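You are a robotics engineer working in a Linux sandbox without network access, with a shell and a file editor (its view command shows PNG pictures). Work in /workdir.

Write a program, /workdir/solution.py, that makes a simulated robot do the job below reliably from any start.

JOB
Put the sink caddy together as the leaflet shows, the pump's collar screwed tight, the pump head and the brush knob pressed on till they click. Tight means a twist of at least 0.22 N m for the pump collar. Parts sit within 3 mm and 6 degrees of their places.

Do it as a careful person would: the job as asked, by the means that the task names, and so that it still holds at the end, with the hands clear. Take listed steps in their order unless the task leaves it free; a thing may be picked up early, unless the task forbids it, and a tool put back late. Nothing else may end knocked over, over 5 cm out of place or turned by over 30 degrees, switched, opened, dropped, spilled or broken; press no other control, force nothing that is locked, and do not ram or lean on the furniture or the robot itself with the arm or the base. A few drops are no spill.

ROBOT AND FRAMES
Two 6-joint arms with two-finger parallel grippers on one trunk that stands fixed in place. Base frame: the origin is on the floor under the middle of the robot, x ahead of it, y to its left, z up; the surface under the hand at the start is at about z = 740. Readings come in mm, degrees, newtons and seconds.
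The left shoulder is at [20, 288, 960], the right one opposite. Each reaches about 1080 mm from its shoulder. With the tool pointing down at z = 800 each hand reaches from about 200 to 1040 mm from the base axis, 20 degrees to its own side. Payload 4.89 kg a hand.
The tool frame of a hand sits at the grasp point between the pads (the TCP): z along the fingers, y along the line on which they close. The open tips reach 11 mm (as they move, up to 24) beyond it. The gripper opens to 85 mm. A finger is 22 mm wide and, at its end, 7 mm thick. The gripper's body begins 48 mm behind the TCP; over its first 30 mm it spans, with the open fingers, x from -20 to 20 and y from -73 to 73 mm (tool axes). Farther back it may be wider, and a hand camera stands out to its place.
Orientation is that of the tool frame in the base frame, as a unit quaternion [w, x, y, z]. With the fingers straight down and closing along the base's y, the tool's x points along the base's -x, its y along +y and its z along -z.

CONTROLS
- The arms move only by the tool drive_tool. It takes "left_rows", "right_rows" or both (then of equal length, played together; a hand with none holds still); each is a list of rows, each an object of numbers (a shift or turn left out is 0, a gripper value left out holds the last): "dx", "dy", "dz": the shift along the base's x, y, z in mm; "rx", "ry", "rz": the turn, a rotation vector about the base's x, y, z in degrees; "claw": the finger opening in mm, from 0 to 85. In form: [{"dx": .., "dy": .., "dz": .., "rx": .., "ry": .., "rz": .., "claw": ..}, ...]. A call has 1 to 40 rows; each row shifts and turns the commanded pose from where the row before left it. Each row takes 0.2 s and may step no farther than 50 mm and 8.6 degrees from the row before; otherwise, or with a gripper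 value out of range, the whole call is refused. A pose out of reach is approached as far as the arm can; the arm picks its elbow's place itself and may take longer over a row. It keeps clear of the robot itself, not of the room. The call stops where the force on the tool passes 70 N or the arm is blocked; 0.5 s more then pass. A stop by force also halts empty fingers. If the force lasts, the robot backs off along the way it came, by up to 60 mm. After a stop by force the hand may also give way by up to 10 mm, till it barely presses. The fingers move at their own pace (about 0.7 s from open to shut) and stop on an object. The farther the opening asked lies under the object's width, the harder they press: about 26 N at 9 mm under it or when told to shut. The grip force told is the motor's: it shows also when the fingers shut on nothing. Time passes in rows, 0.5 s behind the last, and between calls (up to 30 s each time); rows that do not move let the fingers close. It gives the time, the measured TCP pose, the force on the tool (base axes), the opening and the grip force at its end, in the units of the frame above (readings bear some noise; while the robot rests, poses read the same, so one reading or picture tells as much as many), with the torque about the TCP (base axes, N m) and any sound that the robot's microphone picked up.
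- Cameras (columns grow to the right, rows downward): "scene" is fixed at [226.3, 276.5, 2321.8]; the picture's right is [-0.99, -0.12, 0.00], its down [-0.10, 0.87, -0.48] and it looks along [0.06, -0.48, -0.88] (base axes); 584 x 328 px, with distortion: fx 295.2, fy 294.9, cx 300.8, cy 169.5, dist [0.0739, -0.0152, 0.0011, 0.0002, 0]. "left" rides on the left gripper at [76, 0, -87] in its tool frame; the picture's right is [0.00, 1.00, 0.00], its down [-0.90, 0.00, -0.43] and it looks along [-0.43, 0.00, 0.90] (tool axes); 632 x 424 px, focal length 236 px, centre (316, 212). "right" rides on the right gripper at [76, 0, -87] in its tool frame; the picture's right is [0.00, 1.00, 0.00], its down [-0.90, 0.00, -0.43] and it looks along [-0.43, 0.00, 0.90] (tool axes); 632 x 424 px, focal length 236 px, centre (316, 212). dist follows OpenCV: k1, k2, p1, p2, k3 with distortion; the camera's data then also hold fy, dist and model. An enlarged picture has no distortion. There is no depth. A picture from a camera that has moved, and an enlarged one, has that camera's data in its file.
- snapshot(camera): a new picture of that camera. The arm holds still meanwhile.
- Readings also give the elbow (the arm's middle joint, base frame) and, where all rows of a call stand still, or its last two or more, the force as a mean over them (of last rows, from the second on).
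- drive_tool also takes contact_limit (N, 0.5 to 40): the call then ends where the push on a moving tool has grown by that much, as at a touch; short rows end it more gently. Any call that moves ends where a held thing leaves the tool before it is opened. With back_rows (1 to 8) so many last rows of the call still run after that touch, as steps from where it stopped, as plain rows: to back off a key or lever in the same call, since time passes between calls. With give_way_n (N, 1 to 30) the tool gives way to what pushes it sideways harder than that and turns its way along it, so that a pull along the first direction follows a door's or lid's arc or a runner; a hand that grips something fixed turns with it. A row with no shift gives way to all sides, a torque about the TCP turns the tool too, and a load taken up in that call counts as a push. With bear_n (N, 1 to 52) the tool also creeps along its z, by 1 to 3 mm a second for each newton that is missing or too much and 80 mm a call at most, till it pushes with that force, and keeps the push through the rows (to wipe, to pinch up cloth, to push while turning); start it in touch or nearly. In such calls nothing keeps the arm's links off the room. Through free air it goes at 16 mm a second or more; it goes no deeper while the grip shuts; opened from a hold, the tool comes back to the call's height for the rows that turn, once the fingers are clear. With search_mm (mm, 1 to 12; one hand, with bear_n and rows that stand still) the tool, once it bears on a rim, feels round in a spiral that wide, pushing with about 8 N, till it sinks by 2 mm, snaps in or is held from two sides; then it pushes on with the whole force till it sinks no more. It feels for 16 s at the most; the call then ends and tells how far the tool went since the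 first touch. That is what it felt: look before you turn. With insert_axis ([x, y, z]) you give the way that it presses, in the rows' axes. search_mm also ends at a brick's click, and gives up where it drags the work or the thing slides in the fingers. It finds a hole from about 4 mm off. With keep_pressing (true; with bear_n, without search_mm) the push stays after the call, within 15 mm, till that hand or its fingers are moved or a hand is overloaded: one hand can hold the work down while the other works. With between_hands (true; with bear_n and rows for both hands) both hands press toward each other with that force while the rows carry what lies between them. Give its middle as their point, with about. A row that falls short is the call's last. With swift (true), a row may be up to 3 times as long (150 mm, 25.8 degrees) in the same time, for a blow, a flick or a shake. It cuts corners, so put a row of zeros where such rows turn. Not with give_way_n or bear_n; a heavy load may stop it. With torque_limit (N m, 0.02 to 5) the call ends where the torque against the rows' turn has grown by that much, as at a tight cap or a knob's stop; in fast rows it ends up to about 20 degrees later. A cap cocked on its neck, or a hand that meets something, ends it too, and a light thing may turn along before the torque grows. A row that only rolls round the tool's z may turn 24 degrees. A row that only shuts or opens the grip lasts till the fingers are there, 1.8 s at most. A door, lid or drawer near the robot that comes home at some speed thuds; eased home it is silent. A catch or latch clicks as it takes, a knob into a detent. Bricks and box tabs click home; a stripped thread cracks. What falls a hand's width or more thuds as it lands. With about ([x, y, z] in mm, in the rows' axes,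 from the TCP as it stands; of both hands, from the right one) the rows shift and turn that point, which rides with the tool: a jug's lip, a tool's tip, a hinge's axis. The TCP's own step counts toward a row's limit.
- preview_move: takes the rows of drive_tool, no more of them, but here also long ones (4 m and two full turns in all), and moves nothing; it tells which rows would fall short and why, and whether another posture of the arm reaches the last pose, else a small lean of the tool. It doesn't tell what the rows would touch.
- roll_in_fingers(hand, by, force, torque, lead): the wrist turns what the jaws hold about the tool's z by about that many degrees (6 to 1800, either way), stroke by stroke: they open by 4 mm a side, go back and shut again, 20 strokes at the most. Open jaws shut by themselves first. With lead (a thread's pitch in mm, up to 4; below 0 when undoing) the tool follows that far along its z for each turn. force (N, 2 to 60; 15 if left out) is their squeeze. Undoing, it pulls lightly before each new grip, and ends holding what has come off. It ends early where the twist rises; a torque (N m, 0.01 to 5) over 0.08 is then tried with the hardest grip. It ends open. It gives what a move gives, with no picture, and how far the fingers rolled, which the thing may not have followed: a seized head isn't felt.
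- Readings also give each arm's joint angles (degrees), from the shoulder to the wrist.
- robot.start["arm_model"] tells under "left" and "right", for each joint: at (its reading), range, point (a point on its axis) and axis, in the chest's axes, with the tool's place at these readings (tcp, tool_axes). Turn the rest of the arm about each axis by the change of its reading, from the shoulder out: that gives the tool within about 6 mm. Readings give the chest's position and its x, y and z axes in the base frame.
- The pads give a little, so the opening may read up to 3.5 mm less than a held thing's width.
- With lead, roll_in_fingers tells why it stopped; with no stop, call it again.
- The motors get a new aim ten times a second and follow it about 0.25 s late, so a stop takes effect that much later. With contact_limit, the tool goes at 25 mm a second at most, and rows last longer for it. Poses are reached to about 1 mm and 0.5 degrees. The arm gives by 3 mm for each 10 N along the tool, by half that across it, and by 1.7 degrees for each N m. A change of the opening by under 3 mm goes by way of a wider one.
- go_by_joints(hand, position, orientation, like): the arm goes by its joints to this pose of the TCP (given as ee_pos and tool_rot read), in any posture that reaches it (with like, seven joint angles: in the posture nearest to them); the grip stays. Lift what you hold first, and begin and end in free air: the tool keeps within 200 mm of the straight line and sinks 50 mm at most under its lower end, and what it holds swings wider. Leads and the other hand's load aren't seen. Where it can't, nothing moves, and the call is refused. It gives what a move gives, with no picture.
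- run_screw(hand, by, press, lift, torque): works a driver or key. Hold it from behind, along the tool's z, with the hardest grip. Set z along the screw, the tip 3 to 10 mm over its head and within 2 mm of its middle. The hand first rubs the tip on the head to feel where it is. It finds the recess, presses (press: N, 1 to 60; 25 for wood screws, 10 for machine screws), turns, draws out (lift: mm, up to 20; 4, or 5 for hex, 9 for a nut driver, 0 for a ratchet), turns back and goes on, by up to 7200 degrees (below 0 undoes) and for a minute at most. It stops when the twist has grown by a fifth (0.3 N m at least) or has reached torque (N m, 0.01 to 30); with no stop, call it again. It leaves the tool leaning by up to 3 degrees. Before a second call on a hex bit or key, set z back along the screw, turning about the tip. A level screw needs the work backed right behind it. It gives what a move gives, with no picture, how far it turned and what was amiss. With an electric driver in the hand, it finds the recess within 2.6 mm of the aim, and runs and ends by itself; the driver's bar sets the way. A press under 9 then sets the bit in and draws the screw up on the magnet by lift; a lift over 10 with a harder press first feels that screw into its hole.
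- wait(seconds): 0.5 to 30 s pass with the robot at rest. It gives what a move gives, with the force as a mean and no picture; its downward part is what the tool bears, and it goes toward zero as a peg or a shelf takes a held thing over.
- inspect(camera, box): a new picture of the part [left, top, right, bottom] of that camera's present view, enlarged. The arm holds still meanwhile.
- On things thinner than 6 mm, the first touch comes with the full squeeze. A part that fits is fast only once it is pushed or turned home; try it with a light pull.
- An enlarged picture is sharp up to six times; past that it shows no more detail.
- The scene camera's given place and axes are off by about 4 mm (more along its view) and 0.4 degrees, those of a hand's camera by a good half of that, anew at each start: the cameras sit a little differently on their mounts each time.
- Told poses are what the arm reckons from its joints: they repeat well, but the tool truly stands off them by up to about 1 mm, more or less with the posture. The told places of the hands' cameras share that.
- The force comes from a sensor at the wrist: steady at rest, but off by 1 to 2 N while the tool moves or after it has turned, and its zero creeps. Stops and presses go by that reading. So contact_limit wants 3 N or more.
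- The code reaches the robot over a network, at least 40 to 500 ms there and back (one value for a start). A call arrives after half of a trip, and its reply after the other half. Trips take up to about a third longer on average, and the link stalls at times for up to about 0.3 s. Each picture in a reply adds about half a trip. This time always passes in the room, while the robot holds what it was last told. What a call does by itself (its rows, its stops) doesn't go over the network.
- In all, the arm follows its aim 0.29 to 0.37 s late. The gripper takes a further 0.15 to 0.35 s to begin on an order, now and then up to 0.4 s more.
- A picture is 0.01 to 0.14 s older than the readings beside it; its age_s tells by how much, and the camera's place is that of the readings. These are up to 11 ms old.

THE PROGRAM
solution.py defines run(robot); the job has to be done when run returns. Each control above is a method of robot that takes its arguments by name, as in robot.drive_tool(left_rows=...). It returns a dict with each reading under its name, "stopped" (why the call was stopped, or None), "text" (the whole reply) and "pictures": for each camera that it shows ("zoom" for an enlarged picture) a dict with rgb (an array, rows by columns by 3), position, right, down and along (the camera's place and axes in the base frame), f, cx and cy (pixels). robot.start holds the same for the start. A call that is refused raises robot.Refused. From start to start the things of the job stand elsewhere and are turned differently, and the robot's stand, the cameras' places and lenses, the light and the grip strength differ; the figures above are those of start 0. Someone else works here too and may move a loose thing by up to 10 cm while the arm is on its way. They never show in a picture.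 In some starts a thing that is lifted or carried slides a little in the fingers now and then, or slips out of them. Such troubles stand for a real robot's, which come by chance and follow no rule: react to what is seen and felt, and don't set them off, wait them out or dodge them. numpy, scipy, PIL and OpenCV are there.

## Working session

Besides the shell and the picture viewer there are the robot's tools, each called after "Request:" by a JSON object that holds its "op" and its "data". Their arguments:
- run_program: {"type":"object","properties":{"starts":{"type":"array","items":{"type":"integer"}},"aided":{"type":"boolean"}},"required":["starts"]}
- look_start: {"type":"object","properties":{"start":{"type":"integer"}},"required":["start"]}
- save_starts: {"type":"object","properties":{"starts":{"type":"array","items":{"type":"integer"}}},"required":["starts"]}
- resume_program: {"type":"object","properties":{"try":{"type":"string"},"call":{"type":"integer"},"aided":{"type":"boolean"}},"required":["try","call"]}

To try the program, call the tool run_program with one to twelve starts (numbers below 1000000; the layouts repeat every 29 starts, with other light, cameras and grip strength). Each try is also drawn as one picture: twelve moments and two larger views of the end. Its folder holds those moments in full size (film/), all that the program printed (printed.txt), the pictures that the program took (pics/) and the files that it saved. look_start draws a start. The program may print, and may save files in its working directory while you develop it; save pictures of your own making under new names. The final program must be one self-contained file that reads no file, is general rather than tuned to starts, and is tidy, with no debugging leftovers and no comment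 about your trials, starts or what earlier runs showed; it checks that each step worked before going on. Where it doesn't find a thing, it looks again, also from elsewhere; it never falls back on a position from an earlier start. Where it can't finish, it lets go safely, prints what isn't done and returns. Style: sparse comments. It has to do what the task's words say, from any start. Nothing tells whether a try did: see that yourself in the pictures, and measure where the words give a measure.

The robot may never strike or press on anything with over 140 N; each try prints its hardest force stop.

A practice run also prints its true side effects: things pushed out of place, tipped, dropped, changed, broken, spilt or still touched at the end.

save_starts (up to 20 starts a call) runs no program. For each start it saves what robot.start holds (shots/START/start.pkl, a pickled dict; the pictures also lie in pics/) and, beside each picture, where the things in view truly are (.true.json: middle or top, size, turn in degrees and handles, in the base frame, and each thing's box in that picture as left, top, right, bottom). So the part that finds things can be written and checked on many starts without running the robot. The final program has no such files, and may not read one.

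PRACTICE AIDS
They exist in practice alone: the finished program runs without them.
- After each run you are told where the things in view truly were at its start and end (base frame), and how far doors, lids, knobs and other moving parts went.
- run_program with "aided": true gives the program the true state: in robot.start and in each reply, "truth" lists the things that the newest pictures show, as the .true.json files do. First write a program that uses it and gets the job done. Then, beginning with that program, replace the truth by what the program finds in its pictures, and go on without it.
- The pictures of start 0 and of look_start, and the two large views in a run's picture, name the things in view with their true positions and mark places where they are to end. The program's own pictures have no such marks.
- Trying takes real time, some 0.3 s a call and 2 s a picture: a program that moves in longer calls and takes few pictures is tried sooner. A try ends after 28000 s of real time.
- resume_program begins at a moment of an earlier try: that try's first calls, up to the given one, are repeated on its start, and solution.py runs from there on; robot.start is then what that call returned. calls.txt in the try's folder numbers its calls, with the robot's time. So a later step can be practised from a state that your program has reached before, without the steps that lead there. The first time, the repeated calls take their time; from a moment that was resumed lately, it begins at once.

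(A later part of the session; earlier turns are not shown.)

```bash
cd /workdir && cat src/f_arm.py src/g_scene.py src/g_scene2.py
```

```text
# ---------------------------------------------------------------- an arm

ARM_BASE, REACH = np.array([60, -420, 960.0]), 806
WRIST_RADII = np.array([64, 50, 64, 50, 64, 50, 50, 50.0])


class Arm:
    def __init__(self, robot, side):
        self.robot, self.side = robot, side
        self.mirror = np.array([1, 1 if side == 'right' else -1, 1])
        self.mount, self.calibration, self.table_tint = CAMERA, 0, None
        self.holding, self.in_hand, self.width = None, None, 0
        self.sounds = []
        self.read(robot.start)

    def read(self, reply):
        w, x, y, z = reply[f'{self.side}_tool_rot']
        self.pose = Pose(reply[f'{self.side}_ee_pos'], Rotation.from_quat([x, y, z, w]).as_matrix())
        self.opening = min(reply[f'{self.side}_grip_width'], OPEN)
        self.force = np.array(reply[f'{self.side}_ft_force'])
        self.moment = np.array(reply[f'{self.side}_moment'])

    def posture(self, tool):
        """For tool poses: what is left to the arm's limits, the wrist's roll, and points along wrist and forearm."""
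        z, x = tool.axis * self.mirror, tool.R[..., 0] * self.mirror
        third = tool.p * self.mirror - 242 * z - ARM_BASE
        out = length(third[..., :2])
        pan = np.arctan2(third[..., 1], third[..., 0]) - np.arcsin(133.3 / np.maximum(out, 134))
        across = np.stack([-np.sin(pan), np.cos(pan), 0 * pan], -1)
        link = unit(np.cross(z, across))
        second = third - 99.7 * link
        first = second - 133.3 * across
        roll = np.degrees(np.arctan2((np.cross(link, -x) * z).sum(-1), -(x * link).sum(-1))) * self.mirror[1]
        span, toward = length(first), unit(first)
        bend = np.arccos(np.clip((span ** 2 + 392 ** 2 - 425 ** 2) / (2 * 392 * span), -1, 1))[..., None]
        forearm = np.cross(toward, across) * np.sin(bend) - toward * np.cos(bend)
        points = [third, (third + second) / 2, second, (second + first) / 2]
        points = np.stack(points + [first + d * forearm for d in (0, 70, 140, 210)], -2)
        left = np.min([REACH - span, 3 * (out - 250), 3 * (third[..., 0] - 150), 3 * (166 - abs(roll))], 0)
        return left, roll, (points + ARM_BASE) * self.mirror

    def balls(self, tool, opening):
        hand = hand_balls(round(opening))
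        centres = np.concatenate([tool.apply(hand[:, :3]), self.posture(tool)[2]], -2)
        return centres, np.r_[hand[:, 3] + hand[:, 4], WRIST_RADII]

    def between(self, a, b, step):
        """Poses on the straight way from a to b, on which the wrist rolls within its range."""
        twist = heading(((align(a.axis, b.axis) @ a.R).T @ b.R)[:, 0])
        roll = self.posture(b)[1] - self.posture(a)[1]
        twist = roll + wrap(twist - roll)
        count = int(max(length(b.p - a.p) / step, np.hypot(twist, 1.3 * angle(a.axis, b.axis)) / 8)) + 1
        return stack([Pose(a.p + s * (b.p - a.p),
                           align(a.axis, a.axis + s * (b.axis - a.axis)) @ a.R @ turn(Z, s * twist))
                      for s in np.linspace(0, 1, count + 1)])

    def drive(self, rows, **options):
        """Plays the rows; tells whether a limit among the options ended them."""
        for k in range(0, len(rows), 40):
            reply = self.robot.drive_tool(**{f'{self.side}_rows': rows[k:k + 40]}, **options)
            self.read(reply)
            self.sounds.append(str(reply.get('heard')))
            stopped = reply['stopped'] or ''
            if self.holding and (self.opening < self.width - 4 or 'left the tool' in stopped):
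                raise Trouble(f'the {self.holding} slipped')
            if stopped and 'asked' not in stopped:
                raise Trouble(stopped)
            if stopped:
                return True
        return False

    def follow(self, poses, step=45, **options):
        rows, last = [], self.pose
        for pose in poses:
            move = np.r_[pose.p - last.p, rotvec(pose.R @ last.R.T)]
            count = int(max(length(move[:3]) / step, length(move[3:]) / 8.5)) + 1
            rows += [dict(zip(('dx', 'dy', 'dz', 'rx', 'ry', 'rz'), (move / count).tolist()))] * count
            last = pose
        touched = self.drive(rows + [{}, {}], **options)
        if not touched and length(self.pose.p - last.p) > 12:
            raise Trouble(f'the {self.side} arm fell short')
        return touched

    def move(self, pose, step=45, **options):
        return self.follow(self.between(self.pose, pose, step)[1:], step, **options)

    def move_exactly(self, pose, step=15):
        for _ in range(2):
            self.move(pose, step)
            if length((self.pose.p - pose.p) * [1, 1, 0.4]) < 0.55:
                break

    def feel(self, pose, force, step=1.5):
        return self.move(pose, step, contact_limit=force)

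    def grip(self, name, width):
        self.drive([{'claw': 0.0}])
        self.drive([{}, {}])
        if not -3.5 < self.opening - width < 2.5:
            raise Trouble(f'the fingers missed the {name}')
        self.holding, self.width = name, self.opening

    def set_fingers(self, opening):
        opening = float(min(opening, OPEN))
        if abs(opening - self.opening) > 1:
            self.drive([{'claw': opening}])

    def let_go(self, opening):
        self.holding = None
        self.set_fingers(opening)

    def picture(self, box):
        box = [float(v) for v in box]
        for _ in range(3):
            picture = self.robot.inspect(camera=self.side, box=box)['pictures']['zoom']
            if np.percentile(picture['rgb'], 80) > 55:
                break
        return picture

    def box_round(self, P, margin):
        """The part of the picture that shows points given in the tool's frame."""
        q = self.mount.local(P)
        uv = q[:, :2] / np.maximum(q[:, 2:], 20) * FOCAL + PICTURE / 2
        share = ((np.ptp(uv, axis=0) + 2 * margin * FOCAL / np.median(q[:, 2])) / PICTURE).max()
        half = np.clip(share, 1 / 6, 0.9) * PICTURE / 2
        middle = np.clip((uv.min(0) + uv.max(0)) / 2, half, PICTURE - half)
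        return np.r_[middle - half, middle + half]

    def view(self, picture):
        axes = np.array([picture[key] for key in ('right', 'down', 'along')]).T
        tool = Pose(self.pose.p, Rotation.from_matrix(axes @ CAMERA.R.T).as_matrix())
        return View(picture, tool, self.mount, self.opening, self.table_tint)

    def view_of(self, P, margin):
        return self.view(self.picture(self.box_round(self.pose.local(P), margin)))

    def calibrate(self):
        pictures = [self.picture(self.box_round([(0, y, 0)], 28)) for y in (46, -46)]
        mount, support = calibrate(pictures, self.opening)
        if support > self.calibration:
            self.mount, self.calibration = mount, support


# ---------------------------------------------------------------- what stands where

CELL, ROOMY = 8.0, 30.0
GROUND = np.stack(np.meshgrid(np.arange(0, 1500, CELL), np.arange(-1000, 1000, CELL), TABLE, indexing='ij'), -1)[:, :, 0]


def filled_hull(cells):
    mask = np.zeros(GROUND.shape[:2], np.uint8)
    return cv2.fillConvexPoly(mask, cv2.convexHull(np.int32(cells[:, ::-1])), 1) > 0


def distance_to(mask):
    return np.minimum(cv2.distanceTransform(np.uint8(~mask), cv2.DIST_L2, cv2.DIST_MASK_PRECISE), 999) * CELL


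def cell_of(P, grid):
    index = np.rint((P - GROUND[0, 0]) / CELL).astype(int)[..., :grid.ndim]
    return grid[tuple(np.moveaxis(np.clip(index, 0, np.array(grid.shape) - 1), -1, 0))]


class Scene:
    def __init__(self):
        self.poses = {}
        self.inland = self.field = None

    def bare(self, view):
        """At half size, the pixels that show the table or a known part."""
        mask = np.uint8(view.likeness('table', view.rgb(view.pixels(2))) > 0.5)
        for name, pose in self.poses.items():
            mask |= view.cover(pose.apply(SHAPES[name].corners))
        return cv2.morphologyEx(mask, cv2.MORPH_OPEN, np.ones((3, 3))) * view.unhidden

    def apart(self, name, pose, views):
        """From 0 to 1, how far a part on the table has only bare table and known parts round it in the pictures."""
        corners, shares = pose.apply(SHAPES[name].corners), []
        if name not in STEPS or corners[:, 2].min() > TABLE + 8 or not views:
            return 1
        for view in views:
            hull = view.cover(corners)
            ring = cv2.dilate(hull, None, iterations=int(3 * view.f / length(pose.p - view.camera.p)) + 1) > hull
            shares.append(self.bare(view)[ring].sum() / (view.unhidden[ring].sum() + 1))
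        return min(np.mean(shares) + 0.1, 1)

    def map(self, views):
        """Finds the table, and the room that walls and things other than the parts may fill."""
        masks = [self.bare(view) for view in views]

        def seen_through(P):
            return np.any([sample(mask, view.project(P) / 2) > 230 for view, mask in zip(views, masks)], 0)

        free = seen_through(GROUND)
        labels, count = ndimage.label(ndimage.binary_dilation(ndimage.binary_opening(free), iterations=3))
        if not count:
            raise Trouble('no table in sight')
        cells = np.argwhere(free & (labels == np.bincount(labels.ravel())[1:].argmax() + 1))
        table = filled_hull(cells)
        self.inland = distance_to(~table) - distance_to(table)

        levels = np.arange(0, 400, CELL, np.float32)
        height = np.zeros(table.shape)
        taken = table & ~free
        clear = seen_through(GROUND[taken][:, None] + levels[:, None] * Z)
        height[taken] = np.where(clear.any(1), levels[clear.argmax(1)], levels[-1])
        height = np.minimum(height, np.minimum(30 + 2 * distance_to(free), 270))

        own = (np.array([(x, y) for x in (0, 480) for y in (-560, 560)]) - GROUND[0, 0, :2]) / CELL
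        height += np.minimum(0.8 * distance_to(filled_hull(np.r_[cells, own])), 270)
        depths = {a: GROUND[table] @ turn(Z, a) @ X for a in range(-60, 61)}
        square = max(depths, key=lambda a: (depths[a] < depths[a].min() + 2 * CELL).sum())
        for a in {square - 90, square, square + 90} & set(depths):
            height[GROUND @ turn(Z, a) @ X > depths[a].max()] = np.inf
        across = np.stack([distance_to(level < height) for level in levels])
        self.field = np.stack([np.hypot(across[k::-1], levels[:k + 1, None, None]).min(0) - CELL / 2
                               for k in range(len(levels))], -1)

    def gap_to_parts(self, P, radius, ignore=()):
        radius = np.broadcast_to(radius, P.shape[:-1])
        gap = np.full(radius.shape, ROOMY)
        low = P[..., 2] - radius < TABLE + 180 + ROOMY
        P, radius, least = P[low], radius[low], gap[low]
        for name, pose in self.poses.items():
            if name not in ignore:
                corners = pose.apply(SHAPES[name].corners)
                near = np.flatnonzero(P[:, 2] - radius < corners[:, 2].max() + least)
                outside = length(P[near] - np.clip(P[near], corners.min(0), corners.max(0)))
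                near = near[outside - radius[near] < np.maximum(least[near], 0.1)]
                least[near] = np.minimum(least[near], SHAPES[name].distance(pose.local(P[near])) - radius[near])
        gap[low] = least
        return gap

    def gap(self, P, radius, ignore=()):
        """The room between balls and everything else, up to ROOMY."""
        fixed = np.minimum(P[..., 2] - TABLE, cell_of(P, self.field))
        return np.minimum(fixed - radius, self.gap_to_parts(P, radius, ignore))

    def open_ground(self, ignore):
        """For each cell of the table, how far the nearest thing or edge is."""
        room = np.minimum(self.inland - 25, self.field[..., 0])
        for name, pose in self.poses.items():
            if name != ignore:
                outline_cells = (pose.apply(SHAPES[name].corners) - GROUND[0, 0])[:, :2] / CELL
                room = np.minimum(room, distance_to(filled_hull(np.rint(outline_cells))))
        return room


def resting(name, R, middle, level=TABLE):
    """The pose in which a part, so turned, rests on that level with its middle over the given point."""
    shape = SHAPES[name]
    p = middle - R @ shape.bulk
    return Pose((p[0], p[1], level - (shape.corners @ R[2]).min()), R)


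def best_views(views, name, pose, others):
    """Up to four views that show a place well, and from different sides."""
    P, chosen = pose.apply(thinned(SHAPES[name].skin, 12)), []
    value = {view: in_sight(view, P, name, others).mean() / length(view.camera.p - pose.p) for view in views}
    while len(chosen) < 4 and max(value.values()) > 1 / 1500:
        chosen.append(max(value, key=value.get))
        for view in views:
            value[view] *= min(angle(view.camera.p - pose.p, chosen[-1].camera.p - pose.p) / 30, 1)
    return chosen


def colour_evidence(view, name, others):
    """At half size: where a picture has the part's colour, and where it shows neither the hand nor another part;
    and the same two for a part that lies apart, which has the table round it."""
    rgb = view.rgb(view.pixels(2))
    valid, clear = view.unhidden.copy(), view.unhidden.copy()
    for other, pose in others.items():
        inside = view.cover(pose.apply(SHAPES[other].corners)) > 0
        if inside.any():
            valid[inside], clear[inside] = valid[inside] * (1 - view.likeness(other, rgb[inside])), 0
    like, strange = view.likeness(name, rgb), 1 - view.likeness('table', rgb)
    return np.uint8(np.dstack([like * clear, clear, like * valid, valid])), np.uint8(strange * clear)


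def sightings(scene, name, views, expected):
    """Fits of a part to the spots that have its colour, in rounds from the usual ways to rest to the odd ones."""
    shape, step = SHAPES[name], STEPS.get(name)
    others = {other: pose for other, pose in scene.poses.items() if other != name}
    evidence = {view: colour_evidence(view, name, others) for view in views}
    table, kit = GROUND[scene.inland > 0], np.mean([(780, 0, TABLE)] + [pose.p for pose in others.values()], 0)
    axes = [np.arange(table[:, k].min(), table[:, k].max(), 4) for k in (0, 1)]
    rests = step.rests if step else [np.eye(3)]

    def summed(layer, P, among):
        return sum(np.float32(sample(evidence[view][layer], view.project(P) / 2)) for view in among)

    for (rise, apart), R in product(((0, True), (22, False), (0, False), (10, False), (32, False)), rests):
        extent = np.ptp(shape.corners @ R.T, axis=0)
        P = lattice(*axes, TABLE + rise + 0.7 * extent[2]).reshape(len(axes[0]), -1, 3)
        sums = summed(0, P, views)
        value = sums[..., 0] / (sums[..., 1] + 200) if apart else sums[..., 2] / (sums[..., 3] + 200)
        value *= scene.gap_to_parts(P, 2, [name]) > 0
        value -= ndimage.grey_opening(value, int(extent[:2].min() / 2.6) + 4)
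        value = ndimage.gaussian_filter(value, np.sqrt(extent[0] * extent[1]) / 14)
        value *= (cell_of(P, scene.inland) > 12) & (length(abs(P) - abs(ARM_BASE)) < REACH + 340)
        if not apart:
            value *= scene.gap_to_parts(P * [1, 1, 0] + (TABLE + rise - 6) * Z, 0, [name]) < min(shape.radius, 25)
        clutter = ndimage.gaussian_filter(summed(1, P, views) / (sums[..., 1] + 200), 5 + shape.radius / 4)
        value *= (value > 0.04) * (1 - clutter) ** 3 / (1 + (length(P - kit) / 480) ** 6)
        peaks = (value == ndimage.maximum_filter(value, 5)) & (value > 0)
        period = 360 if lying(R) or not step else step.period
        reach, loose = 3 + shape.radius / 4, 1.0 * (not apart)
        spread = reach, reach, 0.5 + 6 * loose, 0, (2 + 16 * loose) * lying(R), 17 * (period > 0)
        found = []
        for spot in P[peaks][np.argsort(-value[peaks])[:7]]:
            guesses = [resting(name, turn(Z, yaw) @ R, spot, TABLE + rise) for yaw in range(0, period or 1, 30)]
            seen_from = best_views(views, name, guesses[0], others)
            quality, pose = fit(name, guesses, seen_from, others, spread)
            if not step:
                turns = [pose @ Pose(R=turn(Z, yaw)) for yaw in range(0, 360, 90)]
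                quality, pose = best_of(fit(name, [guess], seen_from, others, spread) for guess in turns)
            skin = pose.apply(shape.skin)
            if quality and np.quantile(scene.gap_to_parts(skin, 0, [name]), 0.15) > -2:
                unexplained = summed(0, skin, seen_from)[:, 3].mean() / 255 / max(len(seen_from), 2)
                quality *= scene.apart(name, pose, seen_from) * np.interp(unexplained, (0, 0.5, 0.7), (0.3, 0.88, 1))
                quality -= 0.05 * (not apart or R is not rests[0]) + max(length(pose.p - kit) - 550, 0) / 1000
                found.append((quality - 0.07 * (expected is not None and length(pose.p - expected.p) > 160), pose))
                if found[-1][0] > 0.6:
                    break
        yield found
```

```bash
cd /workdir && cat src/h_plan.py devlog.py
```

```text
# ---------------------------------------------------------------- planning

# Places on a pad that may take a part: offset from its middle, distance from its tip, cost.
PAD_SPOTS = ((0, 12, 0), (0, 7, 0.2), (0, 3.6, 1), (7, 3.4, 1.6), (-7, 3.4, 1.6))
SPARE_OPENINGS = ((22, 0), (13, 0.15), (7, 0.8))
RELEASE, HOVER, STAND_OFF, ALOFT = 8, 15, 60, TABLE + 145


def opened(grasp, width, spare):
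    balls = hand_balls(round(min(width + spare, OPEN)))
    return grasp.apply(balls[:, :3]), balls


@lru_cache(None)
def grasps_of(name):
    """Tool poses in the part's frame, their widths and their costs."""
    shape, found = SHAPES[name], []
    choices = product(enumerate(STEPS[name].holds), range(-165, 181, 15), PAD_SPOTS)
    for (rank, (point, width, across)), pitch, (x, bite, cost) in choices:
        R = turn(Z, across - 90) @ turn(Y, pitch) @ DOWN
        grasp = Pose(point - R @ (x, 0, tip_reach(width) - bite), R)
        P, balls = opened(grasp, width, 0)
        shut = shape.distance(P) - balls[:, 3] - balls[:, 4] + 1.6
        P, balls = opened(stack([grasp.back(d) for d in (0, 12, 24)]), width, RELEASE)
        if min(shut.min(), (shape.distance(P) - balls[:, 3] - balls[:, 4]).min()) > 0:
            found.append((grasp, width, cost + 0.3 * rank ** 0.5 + 4 * point[:2].any()))
    grasps, widths, costs = zip(*found)
    return stack(grasps), np.array(widths), np.array(costs)


def levelled(pose):
    """The pose of a round part, spun about its axis so that its y axis is level."""
    return Pose(pose.p, turn(Z, heading(pose.axis)) @ turn(Y, angle(pose.axis, Z)))


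def alike(name, pose):
    """All poses in which the part looks as it does in this one."""
    step = STEPS[name]
    turns = [Pose(R=turn(Z, a)) for a in range(0, 360, step.period or 15)]
    if step.reversible:
        turns += [flipped(name) @ spin for spin in turns]
    return (pose if step.period else levelled(pose)) @ stack(turns)


def crowding(gap, comfort):
    return np.where(gap < 0, np.inf, np.maximum(1 - gap / comfort, 0) ** 2)


class Reach:
    """For each grasp of a part in one pose: what it costs an arm, and with which tool pose and opening."""

    def __init__(self, scene, arm, name, pose, seat=False, ignore=()):
        step = STEPS[name]
        grasps, widths, costs = grasps_of(name)
        self.arm, self.pose = arm, pose
        parts = alike(name, pose)
        tools = parts[None] @ grasps[:, None]
        rise = step.entry + HOVER if seat else 50
        lifts = np.array([0, 6, 12, 20, 30, 38, 46, 70, rise] if seat else [0, 15])
        lifts = lifts[lifts <= rise]
        left, roll, _ = arm.posture(tools)
        left = np.min([left, arm.posture(tools + rise * Z)[0], arm.posture(tools.back(STAND_OFF))[0]], 0)
        tilt, askew = angle(tools.axis, -Z), abs(tools.R[..., 2, 1])
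        cost = (tilt / 35) ** 2 + (roll / 200) ** 2 + 4 * askew + crowding(left, 25) + costs[:, None] / 2
        cost[(tilt > 67) | (askew > 0.55)] = np.inf
        spare, drop = np.zeros(cost.shape), np.zeros(cost.shape)

        def gap(poses, opening):
            return scene.gap(*arm.balls(poses, min(opening, OPEN)), (name, *ignore))

        for width in set(widths):
            at = np.isfinite(cost) & (widths == width)[:, None]
            if at.any():
                tool, first = tools[at], np.flatnonzero(lifts <= (step.drop if seat else 0))
                shut = np.array([gap(tool + lift * Z, width).min(1) for lift in lifts])
                shut = np.minimum.accumulate(shut[::-1])[::-1][first]
                prices = 1.5 * crowding(shut, 4) + lifts[first, None] / 25
                drop[at], cost[at] = lifts[prices.argmin(0)], cost[at] + prices.min(0)
                at &= np.isfinite(cost)
            if at.any():
                tool = tools[at] + drop[at][:, None] * Z
                way = stack([tool.back(d) for d in (0, 15, 35, STAND_OFF)])
                choices = np.array([(RELEASE, 0)] if seat else SPARE_OPENINGS)
                gaps = np.array([gap(way, width + extra).min(0) for extra in choices[:, 0]])
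                prices = crowding(gaps.min(2), 4) + crowding(gaps[..., PAD_BALLS:].min(2), 12) + choices[:, 1:]
                spare[at], cost[at] = choices[prices.argmin(0), 0], cost[at] + prices.min(0)
        best = np.arange(len(cost)), cost.argmin(1)
        self.cost, self.tool, self.part = cost[best], tools[best], parts[best[1]]
        self.opening, self.drop, self.width = np.minimum(widths + spare[best], OPEN), drop[best], widths


def cheapest(starts, goals):
    """The best pair of reaches of one arm with a common grasp: cost, start, goal and grasp."""
    pairs = [((a.cost + b.cost).min(), a, b, (a.cost + b.cost).argmin())
             for a in starts for b in goals if a.arm is b.arm]
    return min(pairs, key=lambda pair: pair[0], default=(np.inf,))


def free_spots(scene, arms, name):
    room = scene.open_ground(name) - SHAPES[name].radius
    far = [length((GROUND * arm.mirror - ARM_BASE)[..., :2]) for arm in arms]
    spots = []
    for distance in (np.maximum(*far), *far):
        value = np.minimum(room, 70) - np.maximum(distance - 800, 0) / 3 - length(GROUND - scene.poses[name].p) / 40
        spots.append(GROUND.reshape(-1, 3)[np.where(room > 10, value, -np.inf).argmax()])
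        room = np.where(length(GROUND - spots[-1]) < 60, 0, room)
    return spots


def plan_transfer(scene, arms, name, seat, pickers):
    """The next carry that brings a part to its seat: straight there, or first to a free spot on the table."""
    step = STEPS[name]
    starts = [Reach(scene, arm, name, scene.poses[name]) for arm in pickers]
    goals = [Reach(scene, arm, name, seat, True) for arm in arms]
    direct = cheapest(starts, goals)
    if direct[0] < 8 or not any(np.isfinite(start.cost).any() for start in starts):
        return direct
    spots, stops, best = free_spots(scene, arms, name), [], direct
    for R in step.rests[:3]:
        yaws = range(0, 360 if lying(R) else step.period or 1, 45)
        for spot, yaw in product(spots, yaws):
            pose = resting(name, turn(Z, yaw) @ R, spot)
            stops.append(([Reach(scene, arm, name, pose) for arm in arms], 4 if lying(R) else 1))
        onward = [cheapest(stop, goals)[0] + price for stop, price in stops]
        onward = [min([cost] + [cheapest(stop, later)[0] + price + rest for (later, _), rest in zip(stops, onward)])
                  for (stop, price), cost in zip(stops, onward)]
        for (stop, _), rest in zip(stops, onward):
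            cost, *carry = cheapest(starts, stop)
            if cost + rest < best[0]:
                best = cost + rest, *carry
        if np.isfinite(best[0]):
            break
    return best


def clearance(scene, arm, tools):
    gap = scene.gap(*arm.balls(tools, arm.opening)).min(-1)
    if arm.holding:
        shape = SHAPES[arm.holding]
        P = np.r_[thinned(shape.skin, 80), thinned(shape.corners, 32)]
        gap = np.minimum(gap, scene.gap((tools @ arm.in_hand).apply(P), 0).min(-1))
    return gap


def plan_route(scene, arm, goal):
    """Poses that lead the tool to the goal, rising over what is in the way."""
    line = arm.between(arm.pose, goal, 14)
    lifts = np.arange(-216, 330, 12)
    zero = np.flatnonzero(lifts == 0)[0]
    tools = line[:, None] + lifts[:, None] * Z
    left = arm.posture(tools)[0]
    left -= (np.cumprod(left[:, zero] < 0) * left[:, zero])[:, None]
    straight = clearance(scene, arm, line)
    if left[:, zero].min() > -6 and straight.min() >= min(ROOMY - 2, straight[0], straight[-1]) - 0.5:
        if length((goal.p - arm.pose.p)[:2]) < 70 or (not arm.holding and line.p[:, 2].min() > ALOFT - 10):
            return line[1:]
    z = tools.p[..., 2]
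    usable = (left > -6) & (z > TABLE) & (z < TABLE + 380)
    gap = np.full(z.shape, -100.0)
    gap[usable] = clearance(scene, arm, tools[usable])
    cost = 20 * (1 - gap / ROOMY) ** 3
    cost += (z - TABLE) / 300 if arm.holding else np.maximum(ALOFT - z, 0) / 60
    least = np.full((len(line), 1), 3.0)
    least[-2:] = min(3, straight[-1] - 1)
    least[:4] = np.minimum(least[:4], straight[0] - 1)
    cost = np.where(gap < least, 1e6, cost + 0.15)

    total, came = np.where(lifts == 0, 0, np.inf), []
    for column in cost:
        climb = np.cumsum(column) - column / 2
        ways = total[:, None] + abs(climb - climb[:, None]) + (column + column[:, None]) / 2
        came.append(ways.argmin(0))
        total = ways.min(0)
    if total[zero] >= 1e6:
        return None
    route, level = [], zero
    for k in reversed(range(len(line))):
        route.append(tools[k, level])
        if came[k][level] != level:
            level = came[k][level]
            route.append(tools[k, level])
    return route[-2::-1]


def viewpoints(scene, arm, name, earlier, slant):
    """Tool poses from which the hand's camera sees a part, from another side than in the earlier views."""
    P = scene.poses[name].apply(thinned(SHAPES[name].skin, 40))
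    middle = (P.min(0) + P.max(0)) / 2
    outward = heading(middle - ARM_BASE * arm.mirror)
    leans = (0, 0), (20, 0), (38, 0), (25, 60), (25, -60)
    turns = [arm.pose.R] + [turn(Z, outward + side) @ turn(Y, -lean) @ turn(Z, roll - side) @ DOWN
                            for (lean, side), roll in product(leans, (0, -55, 55, -110, 110, 160))]
    offsets = lattice((0, 42, 84), (0, -58, 58), 1.1 * SHAPES[name].radius + np.array([37, 62, 97, 132, 182, 252]))
    tools = stack([Pose(middle - R @ offset, R) for R in turns for offset in offsets])
    tools = tools[(arm.posture(tools)[0] > 2) & (tools.p[:, 2] < TABLE + 360)]
    cost = 2 * crowding(clearance(scene, arm, tools) - 8, 20)
    tools, cost = tools[np.isfinite(cost)], cost[np.isfinite(cost)]

    P = thinned(P[scene.gap_to_parts(P, 0, [name]) >= min(1, scene.gap_to_parts(P, 0, [name]).max())], 14)
    eyes, local = tools.apply(CAMERA.p), tools.local(P).reshape(-1, 3)
    q = CAMERA.local(local)
    hidden = hand_hides(local, arm.opening) | (abs(q[:, :2]) * FOCAL > 0.46 * PICTURE * q[:, 2:]).any(1)
    rays = P[:, None] + unit(eyes[:, None] - P)[:, :, None] * np.geomspace(5, 150, 14)[:, None]
    hidden = hidden.reshape(-1, len(P)) | (scene.gap_to_parts(rays, 0, [name]) < 0).any(2)

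    sight = eyes - middle
    turning = np.degrees(np.arccos(np.clip((np.einsum('nij,ij->n', tools.R, arm.pose.R) - 1) / 2, -1, 1)))
    cost += 6 * hidden.mean(1) + length(sight) / 120 + ((angle(sight, Z) - slant) / (5 + slant / 2)) ** 2
    cost += length(tools.p - arm.pose.p) / 400 + turning / 90 + np.maximum(ALOFT - tools.p[:, 2], 0) / 25
    for view in earlier:
        cost += np.maximum(32 - angle(sight, view.camera.p - middle), 0) / 6
    return tools[np.argsort(cost)[:6]]


import pickle, time, resource, builtins
cv2.setNumThreads(1)
NAMES={'sink caddy':'caddy','parts rack':'rack','soap bottle':'bottle','neck seal':'seal','pump barrel':'barrel','pump spring':'spring','pump piston':'piston','pump collar':'collar','pump head':'head','brush cup':'cup','brush head':'brush','brush knob':'knob','drain grid':'grid','sponge fin':'fin'}
class Dev:
    truth={}; n=0; f=open('log.txt','w'); vf=open('views.pkl','wb'); ff=open('fits.pkl','wb'); t=0; calls=0; t0=time.time(); fresh=(); tag='survey'
def log(*a): builtins.print('%d/%.0f'%(Dev.calls,Dev.t),*a,file=Dev.f,flush=True)
def print(*a): log('PRINT',*a)
np.set_printoptions(precision=1,suppress=True,linewidth=200)
def true_pose(n):
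    t=Dev.truth[n]; R=turn(Z,t['yaw'])@turn(Y,t['tilt'])
    return Pose(np.array(t['centre'])-R@SHAPES[n].middle,R)
def err(n,p):
    if n not in Dev.truth or p is None: return ''
    t=Dev.truth[n]; return 'err%s %s tilt %s'%('' if n in Dev.fresh else '(old)',p.apply(SHAPES[n].middle)-t['centre'],t['tilt'])+(' dyaw %.0f'%wrap(p.yaw-t['yaw'],STEPS[n].period) if n in STEPS and STEPS[n].period else '')
def ps(p): return 'None' if p is None else '%s t%.0f y%.0f'%(p.p-TABLE*Z,angle(p.axis,Z),p.yaw)
class Spy:
    def __init__(s,robot): s.r=robot; s.start=robot.start; s.Refused=robot.Refused; s.take(robot.start)
    def take(s,r):
        Dev.t=r.get('time_s',Dev.t)
        if r.get('pictures'):
            new={NAMES[t['name']]:t for t in r.get('truth') or [] if t['name'] in NAMES}
            Dev.truth={**Dev.truth,**new}; Dev.fresh=tuple(new)
        return r
    def __getattr__(s,k):
        def call(**a):
            Dev.calls+=1
            r=s.take(getattr(s.r,k)(**a))
            if r.get('heard') or (r.get('stopped') and 'asked' not in r['stopped']): log('  !',r.get('heard'),str(r.get('stopped'))[:90])
            return r
        return call
def pp(p): return (np.array(p.p),np.array(p.R))
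def safely(f,*a,**k):
    try: f(*a,**k)
    except Exception as e: log('HOOK',repr(e))
def hook(owner,name,after=None,before=None):
    f=getattr(owner,name) if owner else globals()[name]
    def g(*a,**k):
        if before: safely(before,*a,*k.values())
        r=f(*a,**k)
        if after: safely(after,r,*a,**k)
        return r
    setattr(owner,name,g) if owner else globals().__setitem__(name,g)
def _v(v,arm,pic):
    v.id=Dev.n; Dev.n+=1
    pickle.dump(dict(png=cv2.imencode('.png',np.ascontiguousarray(pic['rgb']))[1],f=v.f,cx=pic['cx'],cy=pic['cy'],tool=pp(v.tool),camera=pp(v.camera),opening=v.opening,side=arm.side,truth=Dev.truth,fresh=Dev.fresh,call=Dev.calls,held={arm.holding:pp(v.tool@arm.in_hand)} if arm.holding else {},tag=Dev.tag,poses={n:pp(p) for n,p in Dev.job.poses.items()}),Dev.vf); Dev.vf.flush()
def rec(kind,n,views,q,p): pickle.dump((kind,n,[v.id for v in views],q,pp(p)),Dev.ff); Dev.ff.flush(); return 'v%s q%.2f'%(','.join(str(v.id) for v in views),q)
hook(Arm,'view',_v)
hook(Job,'__init__',lambda r,j,*a:setattr(Dev,'job',j))
hook(Job,'survey',lambda r,j,*a:log('survey',len(r),[round(float(a.calibration),2) for a in j.arms]),lambda j,*a:setattr(Dev,'tag','survey'))
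hook(Job,'look',None,lambda j,n,*a:setattr(Dev,'tag',n))
hook(Job,'look_at_held',None,lambda j,*a:setattr(Dev,'tag','held '+j.arm.holding))
hook(Job,'find',lambda p,j,n,*v:log(' find',n,ps(p),err(n,p)))
hook(Job,'advance',None,lambda j,n:log('==',n))
def _pick(j,n,s,g): Dev.tag='pre '+n; log(' pick',n,j.arm.side,'tilt %.0f w%.0f open%.0f cost %.1f'%(angle(s.tool[g].axis,-Z),s.width[g],s.opening[g],s.cost[g]))
hook(Job,'take',None,_pick)
hook(Arm,'grip',lambda r,a,n,w:n!='collar' and abs(a.opening-w)>1 and log(' grip',a.opening))
hook(None,'track',lambda r,n,p,vs,o:log(' track',n,rec('track',n,vs,*r),ps(r[1]),err(n,r[1])))
hook(None,'track_held',lambda r,n,p,v,*a:log(' held',n,rec('held',n,[v],*r),'d',(r[1].p-p.p)@v.tool.R,'r',rotvec(r[1].R@p.R.T)@v.tool.R,err(n,r[1])))
hook(None,'refine',lambda r,*a:setattr(Dev,'last',r))
_ss=Job.shift_seen
def _shift(j,n,v):
    try: return _ss(j,n,v)
    finally: log(' seen',n,rec('seen',n,[v],*Dev.last),Dev.last[1].p-j.poses[n].p)
Job.shift_seen=_shift
def _feel(r,a,pose,force,*x):
    if r or a.holding: log('  feel',force,r,'left',a.pose.p-pose.p,'F',a.force,'foot %.1f'%((a.pose@a.in_hand).p[2]-TABLE) if a.holding else '')
hook(Arm,'feel',_feel)
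def _fo(r,a,poses,*x,**k):
    if 'torque_limit' in k and (r or Dev.verbose): log('  turn',len(poses),r,'F',a.force,'M %.2f'%a.moment[2],'z %.1f'%a.pose.p[2])
Dev.verbose=False
hook(Arm,'follow',_fo)
_t=Job.tighten
def _tighten(j,*a):
    M=[]; rd=j.arm.read
    j.arm.read=lambda r:(rd(r),M.append(round(100*j.arm.moment[2])))
    try: r=_t(j,*a)
    finally: del j.arm.read
    log('  tighten',r,*M); return r
Job.tighten=_tighten
hook(Job,'check',lambda r,j,n:log(' check',n,'OK' if r else 'BAD',j.poses[n].p-j.seat(n).p if n in j.poses else None))
hook(None,'coil_shows',lambda r,b,v:log(' coil %.2f v%d'%(r,v.id)))
_run=run
def run(robot):
    robot=Spy(robot)
    try: _run(robot)
    except BaseException:
        import traceback; log('CRASH',traceback.format_exc()[-900:]); raise
    finally: log('END real %.0f cpu %.0f MB %.0f views %d'%(time.time()-Dev.t0,time.process_time(),resource.getrusage(0).ru_maxrss/1024,Dev.n))
```

```bash
cd /workdir && cat src/j_job.py
```

```text
# ---------------------------------------------------------------- the job

# Places and leans of the right hand from which the table is surveyed; the left hand's are their mirror images.
SURVEY = ((490, -130, 15), (650, -110, 16), (800, -110, 25), (800, -350, 25), (650, -350, 16), (500, -360, 15))
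SURVEY_SHIFTS = ((0, 0, 0), (-60, 50, -30), (-15, -60, 25))
SURVEY_BOXES = {-1: (20, 25, 350, 246), 1: (282, 25, 612, 246)}
FINDING_ORDER = 'caddy rack fin bottle brush knob grid head seal piston cup barrel collar spring'.split()
IN_RACK = {'fin': Pose((25, -30, 22)), 'barrel': Pose((25, 30, 22))}
HOPS = [0 * X] + [way * r * turn(Z, a) @ X for r, step in ((1.1, 60), (2.2, 36))
                  for a in range(0, 180, step) for way in (1, -1)]
PITCH, THREAD, NUDGE, TWIST = 3, 9, 1.5, 0.3
TRIES = 9


def credible(name, quality):
    return quality > (0.27 if name == 'spring' else 0.36)


class Job:
    def __init__(self, robot):
        self.robot = robot
        self.arms = [Arm(robot, 'left'), Arm(robot, 'right')]
        self.scene = Scene()
        self.poses = self.scene.poses
        self.done, self.fastened, self.mirages = [], set(), []
        self.shifts, self.tries, self.regrips = cycle(SURVEY_SHIFTS), Counter(), Counter()
        self.origin = self.fresh = None

    # ------------------------------------------------------------ moving

    def use(self, arm):
        if arm is not self.arm:
            self.park(self.arm)
            self.arm, self.fresh = arm, None

    def use_nearer(self, name):
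        self.use(self.arms[int(self.poses[name].p[1] < 0)])

    def park(self, arm):
        self.travel(Pose(np.array([390, -440, 1060]) * arm.mirror, turn(Y, -15) @ DOWN), arm)

    def travel(self, goal, arm=None):
        arm = arm or self.arm
        route = plan_route(self.scene, arm, goal)
        if route is None:
            raise Trouble(f'no clear way for the {arm.side} hand')
        arm.follow(route, 20 if arm.holding else 45)

    def rise(self, room):
        """Lifts the hand until it, and what it holds, has that much room."""
        arm = self.arm
        tools = arm.pose + np.arange(0, 160, 4)[:, None] * Z
        left = arm.posture(tools)[0]
        gap = np.where(left > min(left[0], 0) - 6, clearance(self.scene, arm, tools), -np.inf)
        arm.move(tools[np.minimum(gap, room).argmax()], 7)

    def withdraw(self):
        arm = self.arm
        arm.let_go(arm.opening + RELEASE)
        tools = stack([arm.pose.back(d) for d in range(0, STAND_OFF + 1, 10)])
        gap = clearance(self.scene, arm, tools)
        arm.move(tools[np.cumprod(gap > min(gap[0], 0) - 3).sum() - 1], 8)
        self.rise(20)
        arm.set_fingers(OPEN)

    # ------------------------------------------------------------ looking

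    def survey(self):
        views, shift = [], next(self.shifts)
        for arm in sorted(self.arms, key=lambda arm: arm is not self.arm):
            self.use(arm)
            own = []
            for x, y, lean in SURVEY:
                places = np.linspace((x, y, 1045), (x - 100, y, 1085), 5) + shift
                tools = Pose(places * arm.mirror, turn(Y, -lean) @ DOWN)
                tools = tools[(clearance(self.scene, arm, tools) > 15) & (arm.posture(tools)[0] > 0)]
                boxes = [box for side, box in SURVEY_BOXES.items()
                         if cell_of(places[0] * arm.mirror + (120, 110 * side, 0), self.scene.inland) > -60]
                if boxes and len(tools):
                    self.travel(tools[0])
                    if arm.calibration < 0.88:
                        arm.calibrate()
                    own += [arm.view(arm.picture(box)) for box in boxes]
            tints_seen = [view.table_tint for view in own if view.table_tint is not None]
            arm.table_tint = np.median(tints_seen, 0) if tints_seen else None
            for view in own:
                view.camera = view.tool @ arm.mount
            views += own
        return views

    def find(self, name, views, expected):
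        """The likeliest pose of a thing in the survey's pictures; places that were disproved count for less."""
        def rated(fits):
            return [(quality - 0.3 * self.disproved(name, pose), pose) for quality, pose in fits if quality > 0.35]

        def near(guess):
            quality, pose = track(name, guess, best_views(views, name, guess, self.poses), self.poses)
            return quality * (lowest(name, pose) > guess.p[2] - 4), pose

        found, astray = [], self.tries[name] > 1
        if name in IN_RACK and 'rack' in self.poses:
            usual = self.poses['rack'] @ IN_RACK[name]
            found += [(0.4, usual), near(usual)]
        if astray and STEPS[name].parent in self.poses:
            found += [(0.36, self.seat(name))] + ([] if name == 'spring' else [near(self.seat(name))])
        found, rounds = rated(found), sightings(self.scene, name, views, expected)
        while best_of(found)[0] < (0.68 if astray else 0.55) and (fits := next(rounds, None)) is not None:
            found += rated(fits)
        return best_of(found)[1]

    def in_place(self, name, views, others):
        pose = others[name]
        seen_from = best_views(views, name, pose, others)
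        quality, now = refine(name, pose, level_frame(name, pose), seen_from, others, (2, 2, 1, 0, 0, 1))
        return quality > 0.5 and length(now.p - pose.p) < 3

    def take_stock(self):
        """Looks over the whole table and finds every thing that is not where it was last seen."""
        views = self.survey()
        before = dict(self.poses)
        for name in before:
            if name not in self.done and not self.in_place(name, views, before):
                del self.poses[name]
        if 'caddy' not in self.poses:
            for name in self.done:
                del self.poses[name]
        for name in FINDING_ORDER:
            if name in ('caddy', 'brush'):
                self.scene.map(views)
            pose = None if name in self.poses else self.find(name, views, before.get(name))
            if name == 'caddy' and name not in self.poses and name in before:
                move = Pose() if pose is None else pose @ before[name].inv()
                self.poses.update({seated: move @ before[seated] for seated in (name, *self.done)})
            if pose is not None:
                self.poses[name] = pose
        self.scene.map(views)

    def look(self, name, earlier, slant=30):
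        for tool in viewpoints(self.scene, self.arm, name, earlier, slant):
            route = plan_route(self.scene, self.arm, tool)
            if route is not None:
                self.arm.follow(route)
                return self.arm.view_of(self.poses[name].apply(SHAPES[name].skin), 16)
        raise Trouble(f'cannot get a view of the {name}')

    def disproved(self, name, pose):
        return sum(other == name and length(place - pose.p) < 12 for other, place in self.mirages)

    def forget(self, name):
        """Gives up the place of a thing; a fitted part, which may have moved with the caddy, gets a second chance."""
        self.mirages.append((name, self.poses[name].p))
        if name in self.done and self.disproved(name, self.poses[name]) > 1:
            self.done.remove(name)
        if name not in self.done and (name != 'caddy' or not self.done):
            del self.poses[name]

    def measure(self, name):
        """Takes close pictures of a thing from several sides and fits its pose to them."""
        views = [self.look(name, [])]
        for _ in range(2):
            views.append(self.look(name, views))
            quality, pose = track(name, self.poses[name], views[-2:], self.poses)
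            if credible(name, quality * self.scene.apart(name, pose, views[-2:])):
                self.poses[name], self.fresh = pose, name
                return views[-2:]
        self.forget(name)
        raise Trouble(f'the {name} is not where it was')

    def look_at_held(self, around=np.zeros((0, 3)), bumped=False):
        arm, name = self.arm, self.arm.holding
        view = arm.view_of(np.r_[(arm.pose @ arm.in_hand).apply(SHAPES[name].skin), around], 10)
        quality, pose = track_held(name, view.tool @ arm.in_hand, view, self.poses, bumped)
        if quality > 0.2:
            arm.in_hand = view.tool.inv() @ pose
        view.held = {name: view.tool @ arm.in_hand}
        return view

    def shift_seen(self, name, view):
        """How far one picture shows a thing off its known place; None if it is not about there."""
        pose = self.poses[name]
        if not sights([view], name, pose, self.poses, 300):
            return np.zeros(3)
        quality, now = refine(name, pose, level_frame(name, pose), [view], self.poses, (3, 3, 0.2, 0, 0, 0))
        return now.p - pose.p if credible(name, quality + 0.08) and length(now.p - pose.p) < 3 else None

    # ------------------------------------------------------------ carrying

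    def take(self, name, start, grasp):
        arm, tool = self.arm, start.tool[grasp]
        arm.set_fingers(start.opening[grasp])
        self.travel(tool.back(STAND_OFF))
        if self.shift_seen(name, arm.view_of(self.poses[name].apply(SHAPES[name].skin), 16)) is None:
            raise Trouble(f'the {name} has moved')
        if arm.feel(tool, 6, 3) and length(arm.pose.p - tool.p) > 2.5:
            raise Trouble(f'the hand met something on its way to the {name}')
        if length(arm.pose.p - tool.p) > 0.8:
            arm.move(tool)
        in_hand = arm.pose.inv() @ start.part[grasp]
        arm.grip(name, start.width[grasp])
        arm.in_hand = in_hand + ((tool.inv() @ start.part[grasp]).p - in_hand.p) * Y
        self.origin = start.part[grasp]
        self.regrips[name] += self.sits(name, 3)

    def lower(self, target, entry, slack, beyond):
        """Lowers the held part to within slack of the target, feeling for the way in where it is stopped."""
        arm = self.arm
        height, deepest, hops = entry + 4, np.inf, []
        centre = shift = np.zeros(3)
        for count in range(26):
            tool = target @ arm.in_hand.inv() + shift
            arm.move_exactly(tool + height * Z)
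            touched = arm.feel(tool + -beyond * Z, 8.5 if count and entry else 4)
            left = arm.pose.p[2] - tool.p[2]
            if not touched or left < slack:
                return
            arm.move(arm.pose + 2.5 * Z)
            if count % 5 == 0:
                self.look_at_held(bumped=True)
            height = (arm.pose @ arm.in_hand).p[2] - target.p[2]
            if left < deepest - 2:
                deepest, centre, hops = left, shift, HOPS[:None if entry else 1]
            if not hops:
                break
            shift = centre + turn(Z, target.yaw) @ hops.pop(0)
        raise Trouble(f'the {arm.holding} does not go in')

    def set_down(self, target, entry=0):
        self.travel(target @ self.arm.in_hand.inv() + (entry + HOVER) * Z)
        self.look_at_held()
        self.lower(target, entry, 14, 1.5)
        self.leave()

    def leave(self):
        arm = self.arm
        if arm.holding:
            self.poses[arm.holding] = arm.pose @ arm.in_hand
        self.withdraw()

    # ------------------------------------------------------------ fitting

    def mooring(self, name):
        return FAST[name] if name in self.fastened else (STEPS[name].parent, STEPS[name].seat)

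    def level(self, name):
        parent, place = self.mooring(name)
        return place[2] + (self.level(parent) if parent in STEPS else TABLE)

    def seat(self, name):
        parent, place = self.mooring(name)
        x, y, _ = self.poses[parent].apply(place)
        return Pose((x, y, self.level(name)), turn(Z, self.poses['grid' if name == 'fin' else 'caddy'].yaw))

    def insert(self, name, target, drop):
        arm, step = self.arm, STEPS[name]
        self.travel(target @ arm.in_hand.inv() + (step.entry + HOVER) * Z)
        mouth = self.poses[step.parent].apply(SHAPES[step.parent].skin)
        distance = length(mouth - self.seat(name).p - step.entry * Z)
        view = self.look_at_held(mouth[distance < distance.min() + (65 if step.parent == 'caddy' else 40)])
        shift = self.shift_seen(step.parent, view)
        if shift is None and self.shift_seen('caddy', view) is None:
            raise Trouble('the caddy has moved')
        if shift is not None:
            target += shift / 2
        if self.scene.gap(*arm.balls(target @ arm.in_hand.inv() + drop * Z, arm.opening)).min() < -4:
            raise Trouble(f'the {name} has slid too far in the fingers')
        arm.sounds.clear()
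        if step.snaps:
            self.lower(target, step.entry, step.entry - 2.3, 0)
            self.press(target)
        else:
            slack = 4.5 if name == 'collar' else max(0.35 * step.entry - drop, 4.5)
            self.lower(target + drop * Z, step.entry - drop, slack, 0 if drop else 1.5)
        self.poses[name] = arm.pose @ arm.in_hand + -drop * Z
        if name == 'collar':
            self.screw()
        self.withdraw()

    def press(self, target):
        """Presses the held part ever harder until it clicks, then fully home, and centres it within its play."""
        arm, forces = self.arm, [13, 18, 25]
        home = arm.pose + (target.p - (arm.pose @ arm.in_hand).p) * Z

        def push(force):
            arm.feel(home + -force * Z, force, 0.8)
            arm.move(arm.pose + 0.5 * Z)

        while arm.holding not in self.fastened and not any('snap' in s or 'click' in s for s in arm.sounds):
            if not forces:
                raise Trouble(f'the {arm.holding} does not click')
            push(forces.pop(0))
        self.fastened.add(arm.holding)
        push(14)
        held, seat = arm.pose @ arm.in_hand, self.seat(arm.holding)
        R = seat.R if STEPS[arm.holding].period else align(held.axis, Z) @ held.R
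        arm.feel(Pose((*seat.p[:2], held.p[2] + 0.3), R) @ arm.in_hand.inv(), 6)

    def screw(self):
        """Turns the held collar down its thread, stroke by stroke, until the twist is high enough."""
        arm, centre, first = self.arm, self.poses['collar'].p, self.arm.pose
        width = arm.width
        thread = np.clip(centre[2] - self.seat('collar').p[2] + THREAD, 1, THREAD)

        def at(degrees, sunk):
            return first.turned(turn(-Z, degrees), centre) + -min(sunk, thread) * Z

        def limit(way):
            tools = stack([at(way * degrees, thread) for degrees in range(10, 130, 10)])
            gap = self.scene.gap(*arm.balls(tools, width + RELEASE), ['collar']).min(1)
            return way * 10 * np.cumprod((arm.posture(tools)[0] > 3) & (gap > 0)).sum()

        low, high = limit(-1), limit(1)
        free_run = (thread - 2) * 360 / PITCH
        now, turned, stopped = 0.0, 0.0, False
        for _ in range(120):
            sunk = min(turned * PITCH / 360, thread - 1)
            if now > high - (20 if stopped else 12):
                arm.let_go(width + RELEASE)
                arm.follow([at(a, sunk) for a in np.linspace(now, low, int(abs(now - low) / 8) + 2)[1:]])
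                now = low
            if stopped:
                if self.tighten(centre, width, min(high - now, 28)):
                    self.fastened.add('collar')
                    return
                way, stopped = 0, False
            else:
                if not arm.holding:
                    arm.move_exactly(at(now, sunk))
                    arm.grip('collar', width)
                swift = turned < free_run - 10
                way = min(high - now, free_run - turned if swift else 45)
                steps = np.linspace(0, way, int(way / (8 if swift else 1.3)) + 2)[1:]
                stopped = arm.follow([at(now + a, sunk + a * PITCH / 360) for a in steps],
                                     torque_limit=0.4 if swift else 0.13)
            way = wrap(-rotvec(arm.pose.R @ at(now + way / 2, 0).R.T)[2]) + way / 2
            now, turned = now + way, turned + way
            self.poses['collar'] = Pose(centre - min(turned * PITCH / 360, thread) * Z)
            if turned > free_run + 1000:
                break
        raise Trouble('the collar does not get tight')

    def tighten(self, centre, width, degrees):
        """Nudges the collar on; the twist is the wrist's torque less what it reads with the fingers open."""
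        arm = self.arm
        arm.let_go(width + RELEASE)
        arm.drive([{}] * 3)
        idle = arm.moment[2]
        arm.grip('collar', width)
        for _ in range(int(degrees / NUDGE)):
            arm.follow([arm.pose.turned(turn(-Z, NUDGE), centre)])
            if arm.moment[2] - idle > TWIST + 0.03:
                break
        loaded = arm.moment[2]
        arm.let_go(width + RELEASE)
        arm.drive([{}] * 3)
        return loaded - arm.moment[2] > TWIST

    def sits(self, name, leeway=1):
        """Whether a part, as last seen, is in its place."""
        step, pose, seat, middle = STEPS[name], self.poses[name], self.seat(name), SHAPES[name].height / 2 * Z
        off, lean = (pose.apply(middle) - seat.apply(middle)) / leeway, angle(pose.axis, Z)
        return (length(off[:2]) < {'piston': 1.1, 'brush': 1.7}.get(name, 2.2) and abs(off[2]) < 2.2
                and (min(lean, 180 - lean) if step.reversible else lean) < 4.5 * leeway
                and (not step.period or abs(wrap(pose.yaw - seat.yaw, step.period)) < 4.5 * leeway))

    def check(self, name):
        """Whether a part sits in its place, as seen from close by."""
        parent = self.mooring(name)[0]
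        if name == 'spring':
            del self.poses[name]
            view = self.look(parent, [], 0)
            self.measure(parent)
            if coil_shows(self.poses[parent], view) < 0.06:
                raise Trouble('the spring is not in the barrel')
            self.poses[name] = self.seat(name)
            return True
        views = self.measure(name)
        pose = self.poses[parent]
        quality, pose = refine(parent, pose, Pose(pose.p), views, self.poses, (2, 2, 0, 0, 0, 0))
        if quality > 0.5:
            self.poses[parent] = pose
        return self.sits(name, 1.25 if self.regrips[name] > 1 else 1)

    def carry(self, name, place):
        """One carry toward a place, which is asked for anew as things are measured; tells whether it got there."""
        parent, fitting, arms = self.mooring(name)[0], place == self.seat, self.arms
        for measured in (False, True):
            target = place(name)
            cost, *plan = plan_transfer(self.scene, self.arms, name, target, arms)
            if not np.isfinite(cost) and self.fresh != name:
                self.use_nearer(name)
                self.measure(name)
                return self.carry(name, place)
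            if not np.isfinite(cost):
                self.forget(name)
                raise Trouble(f'no way to grasp the {name}')
            start, goal, grasp = plan
            if not measured:
                self.use(start.arm)
                arms = [start.arm]
                if fitting and goal.pose is target and self.fresh != parent and not self.sits(name, 6):
                    self.measure(parent)
                self.measure(name)
        self.take(name, start, grasp)
        if name in self.fastened:
            self.press(target)
            self.leave()
        elif name == 'collar' and length(self.poses[name].p - target.p + 6 * Z) < 7:
            self.screw()
            self.withdraw()
        else:
            del self.poses[name]
            self.rise(16)
            self.look_at_held()
            if fitting and goal.pose is target:
                self.insert(name, goal.part[grasp], goal.drop[grasp])
            else:
                self.set_down(goal.part[grasp])
        return goal.pose is target

    def in_the_way(self, name):
        """A loose part that lies on the named one, in its place, or so near that the fingers cannot get at it."""
        def graspable(part, *ignore):
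            return any(np.isfinite(Reach(self.scene, arm, part, self.poses[part], ignore=ignore).cost).any()
                       for arm in self.arms)

        loose = [other for other in STEPS if other != name and other in self.poses and other not in self.done]
        ends = stack([self.poses[name], self.seat(name)])
        P = (ends[:, None] + np.arange(4, 70, 5)[:, None] * Z).apply(SHAPES[name].skin)
        for other in loose:
            if SHAPES[other].distance(self.poses[other].local(P)).min() < -1.5:
                return other
        if not graspable(name):
            return next((other for other in loose if graspable(name, other) and graspable(other)), None)

    def aside(self, name):
        return resting(name, STEPS[name].rests[0], free_spots(self.scene, self.arms, name)[0])

    def advance(self, name):
        """Brings a part one move nearer to its place; tells whether it is seen to sit there."""
        for needed in ('caddy', name):
            if needed not in self.poses:
                raise Trouble(f'the {needed} is not in sight')
        if self.sits(name, 2) and (name in self.fastened or name not in FAST):
            self.use_nearer(name)
            if self.check(name):
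                return True
        if self.in_the_way(name):
            self.use_nearer(name)
            self.measure(name)
        other = self.in_the_way(name)
        if other:
            self.carry(other, self.aside)
        return not other and self.carry(name, self.seat) and self.check(name)

    def recover(self):
        """Puts back what the hand holds and gets the hand clear."""
        arm = self.arm
        self.fresh = None
        if arm.holding and arm.opening < arm.width - 4:
            self.poses.pop(arm.holding, None)
            arm.holding = None
        if arm.holding and arm.holding not in self.poses:
            with suppress(Trouble):
                self.rise(16)
                self.set_down(self.origin, 40 * (arm.holding in IN_RACK))
        self.leave()

    def work(self):
        """Fits the missing parts in their order; tells whether all are in."""
        in_doubt = not self.poses
        while len(self.done) < len(STEPS):
            name = next(name for name in STEPS if name not in self.done)
            self.tries[name] += 1
            if self.tries[name] > TRIES:
                return False
            try:
                if in_doubt:
                    self.take_stock()
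                in_doubt = False
                if self.advance(name):
                    self.done.append(name)
            except (Trouble, self.robot.Refused) as trouble:
                print(f'{name}: {trouble}')
                in_doubt = True
                with suppress(Trouble):
                    self.recover()
        return True

    def assemble(self):
        self.scene.map([arm.view(self.robot.start['pictures'][arm.side]) for arm in self.arms])
        self.park(self.arms[1])
        while self.work() and self.origin is not None:
            # The head and the knob have play, so they are looked at again after the last grip.
            self.done, self.origin = [name for name in self.done if not STEPS[name].snaps], None
        self.park(self.arm)


def run(robot):
    job = Job(robot)
    try:
        job.assemble()
    except (Trouble, robot.Refused) as trouble:
        print(trouble)
    missing = [name for name in STEPS if name not in job.done]
    print(f'not done: {", ".join(missing)}' if missing else 'done')
```

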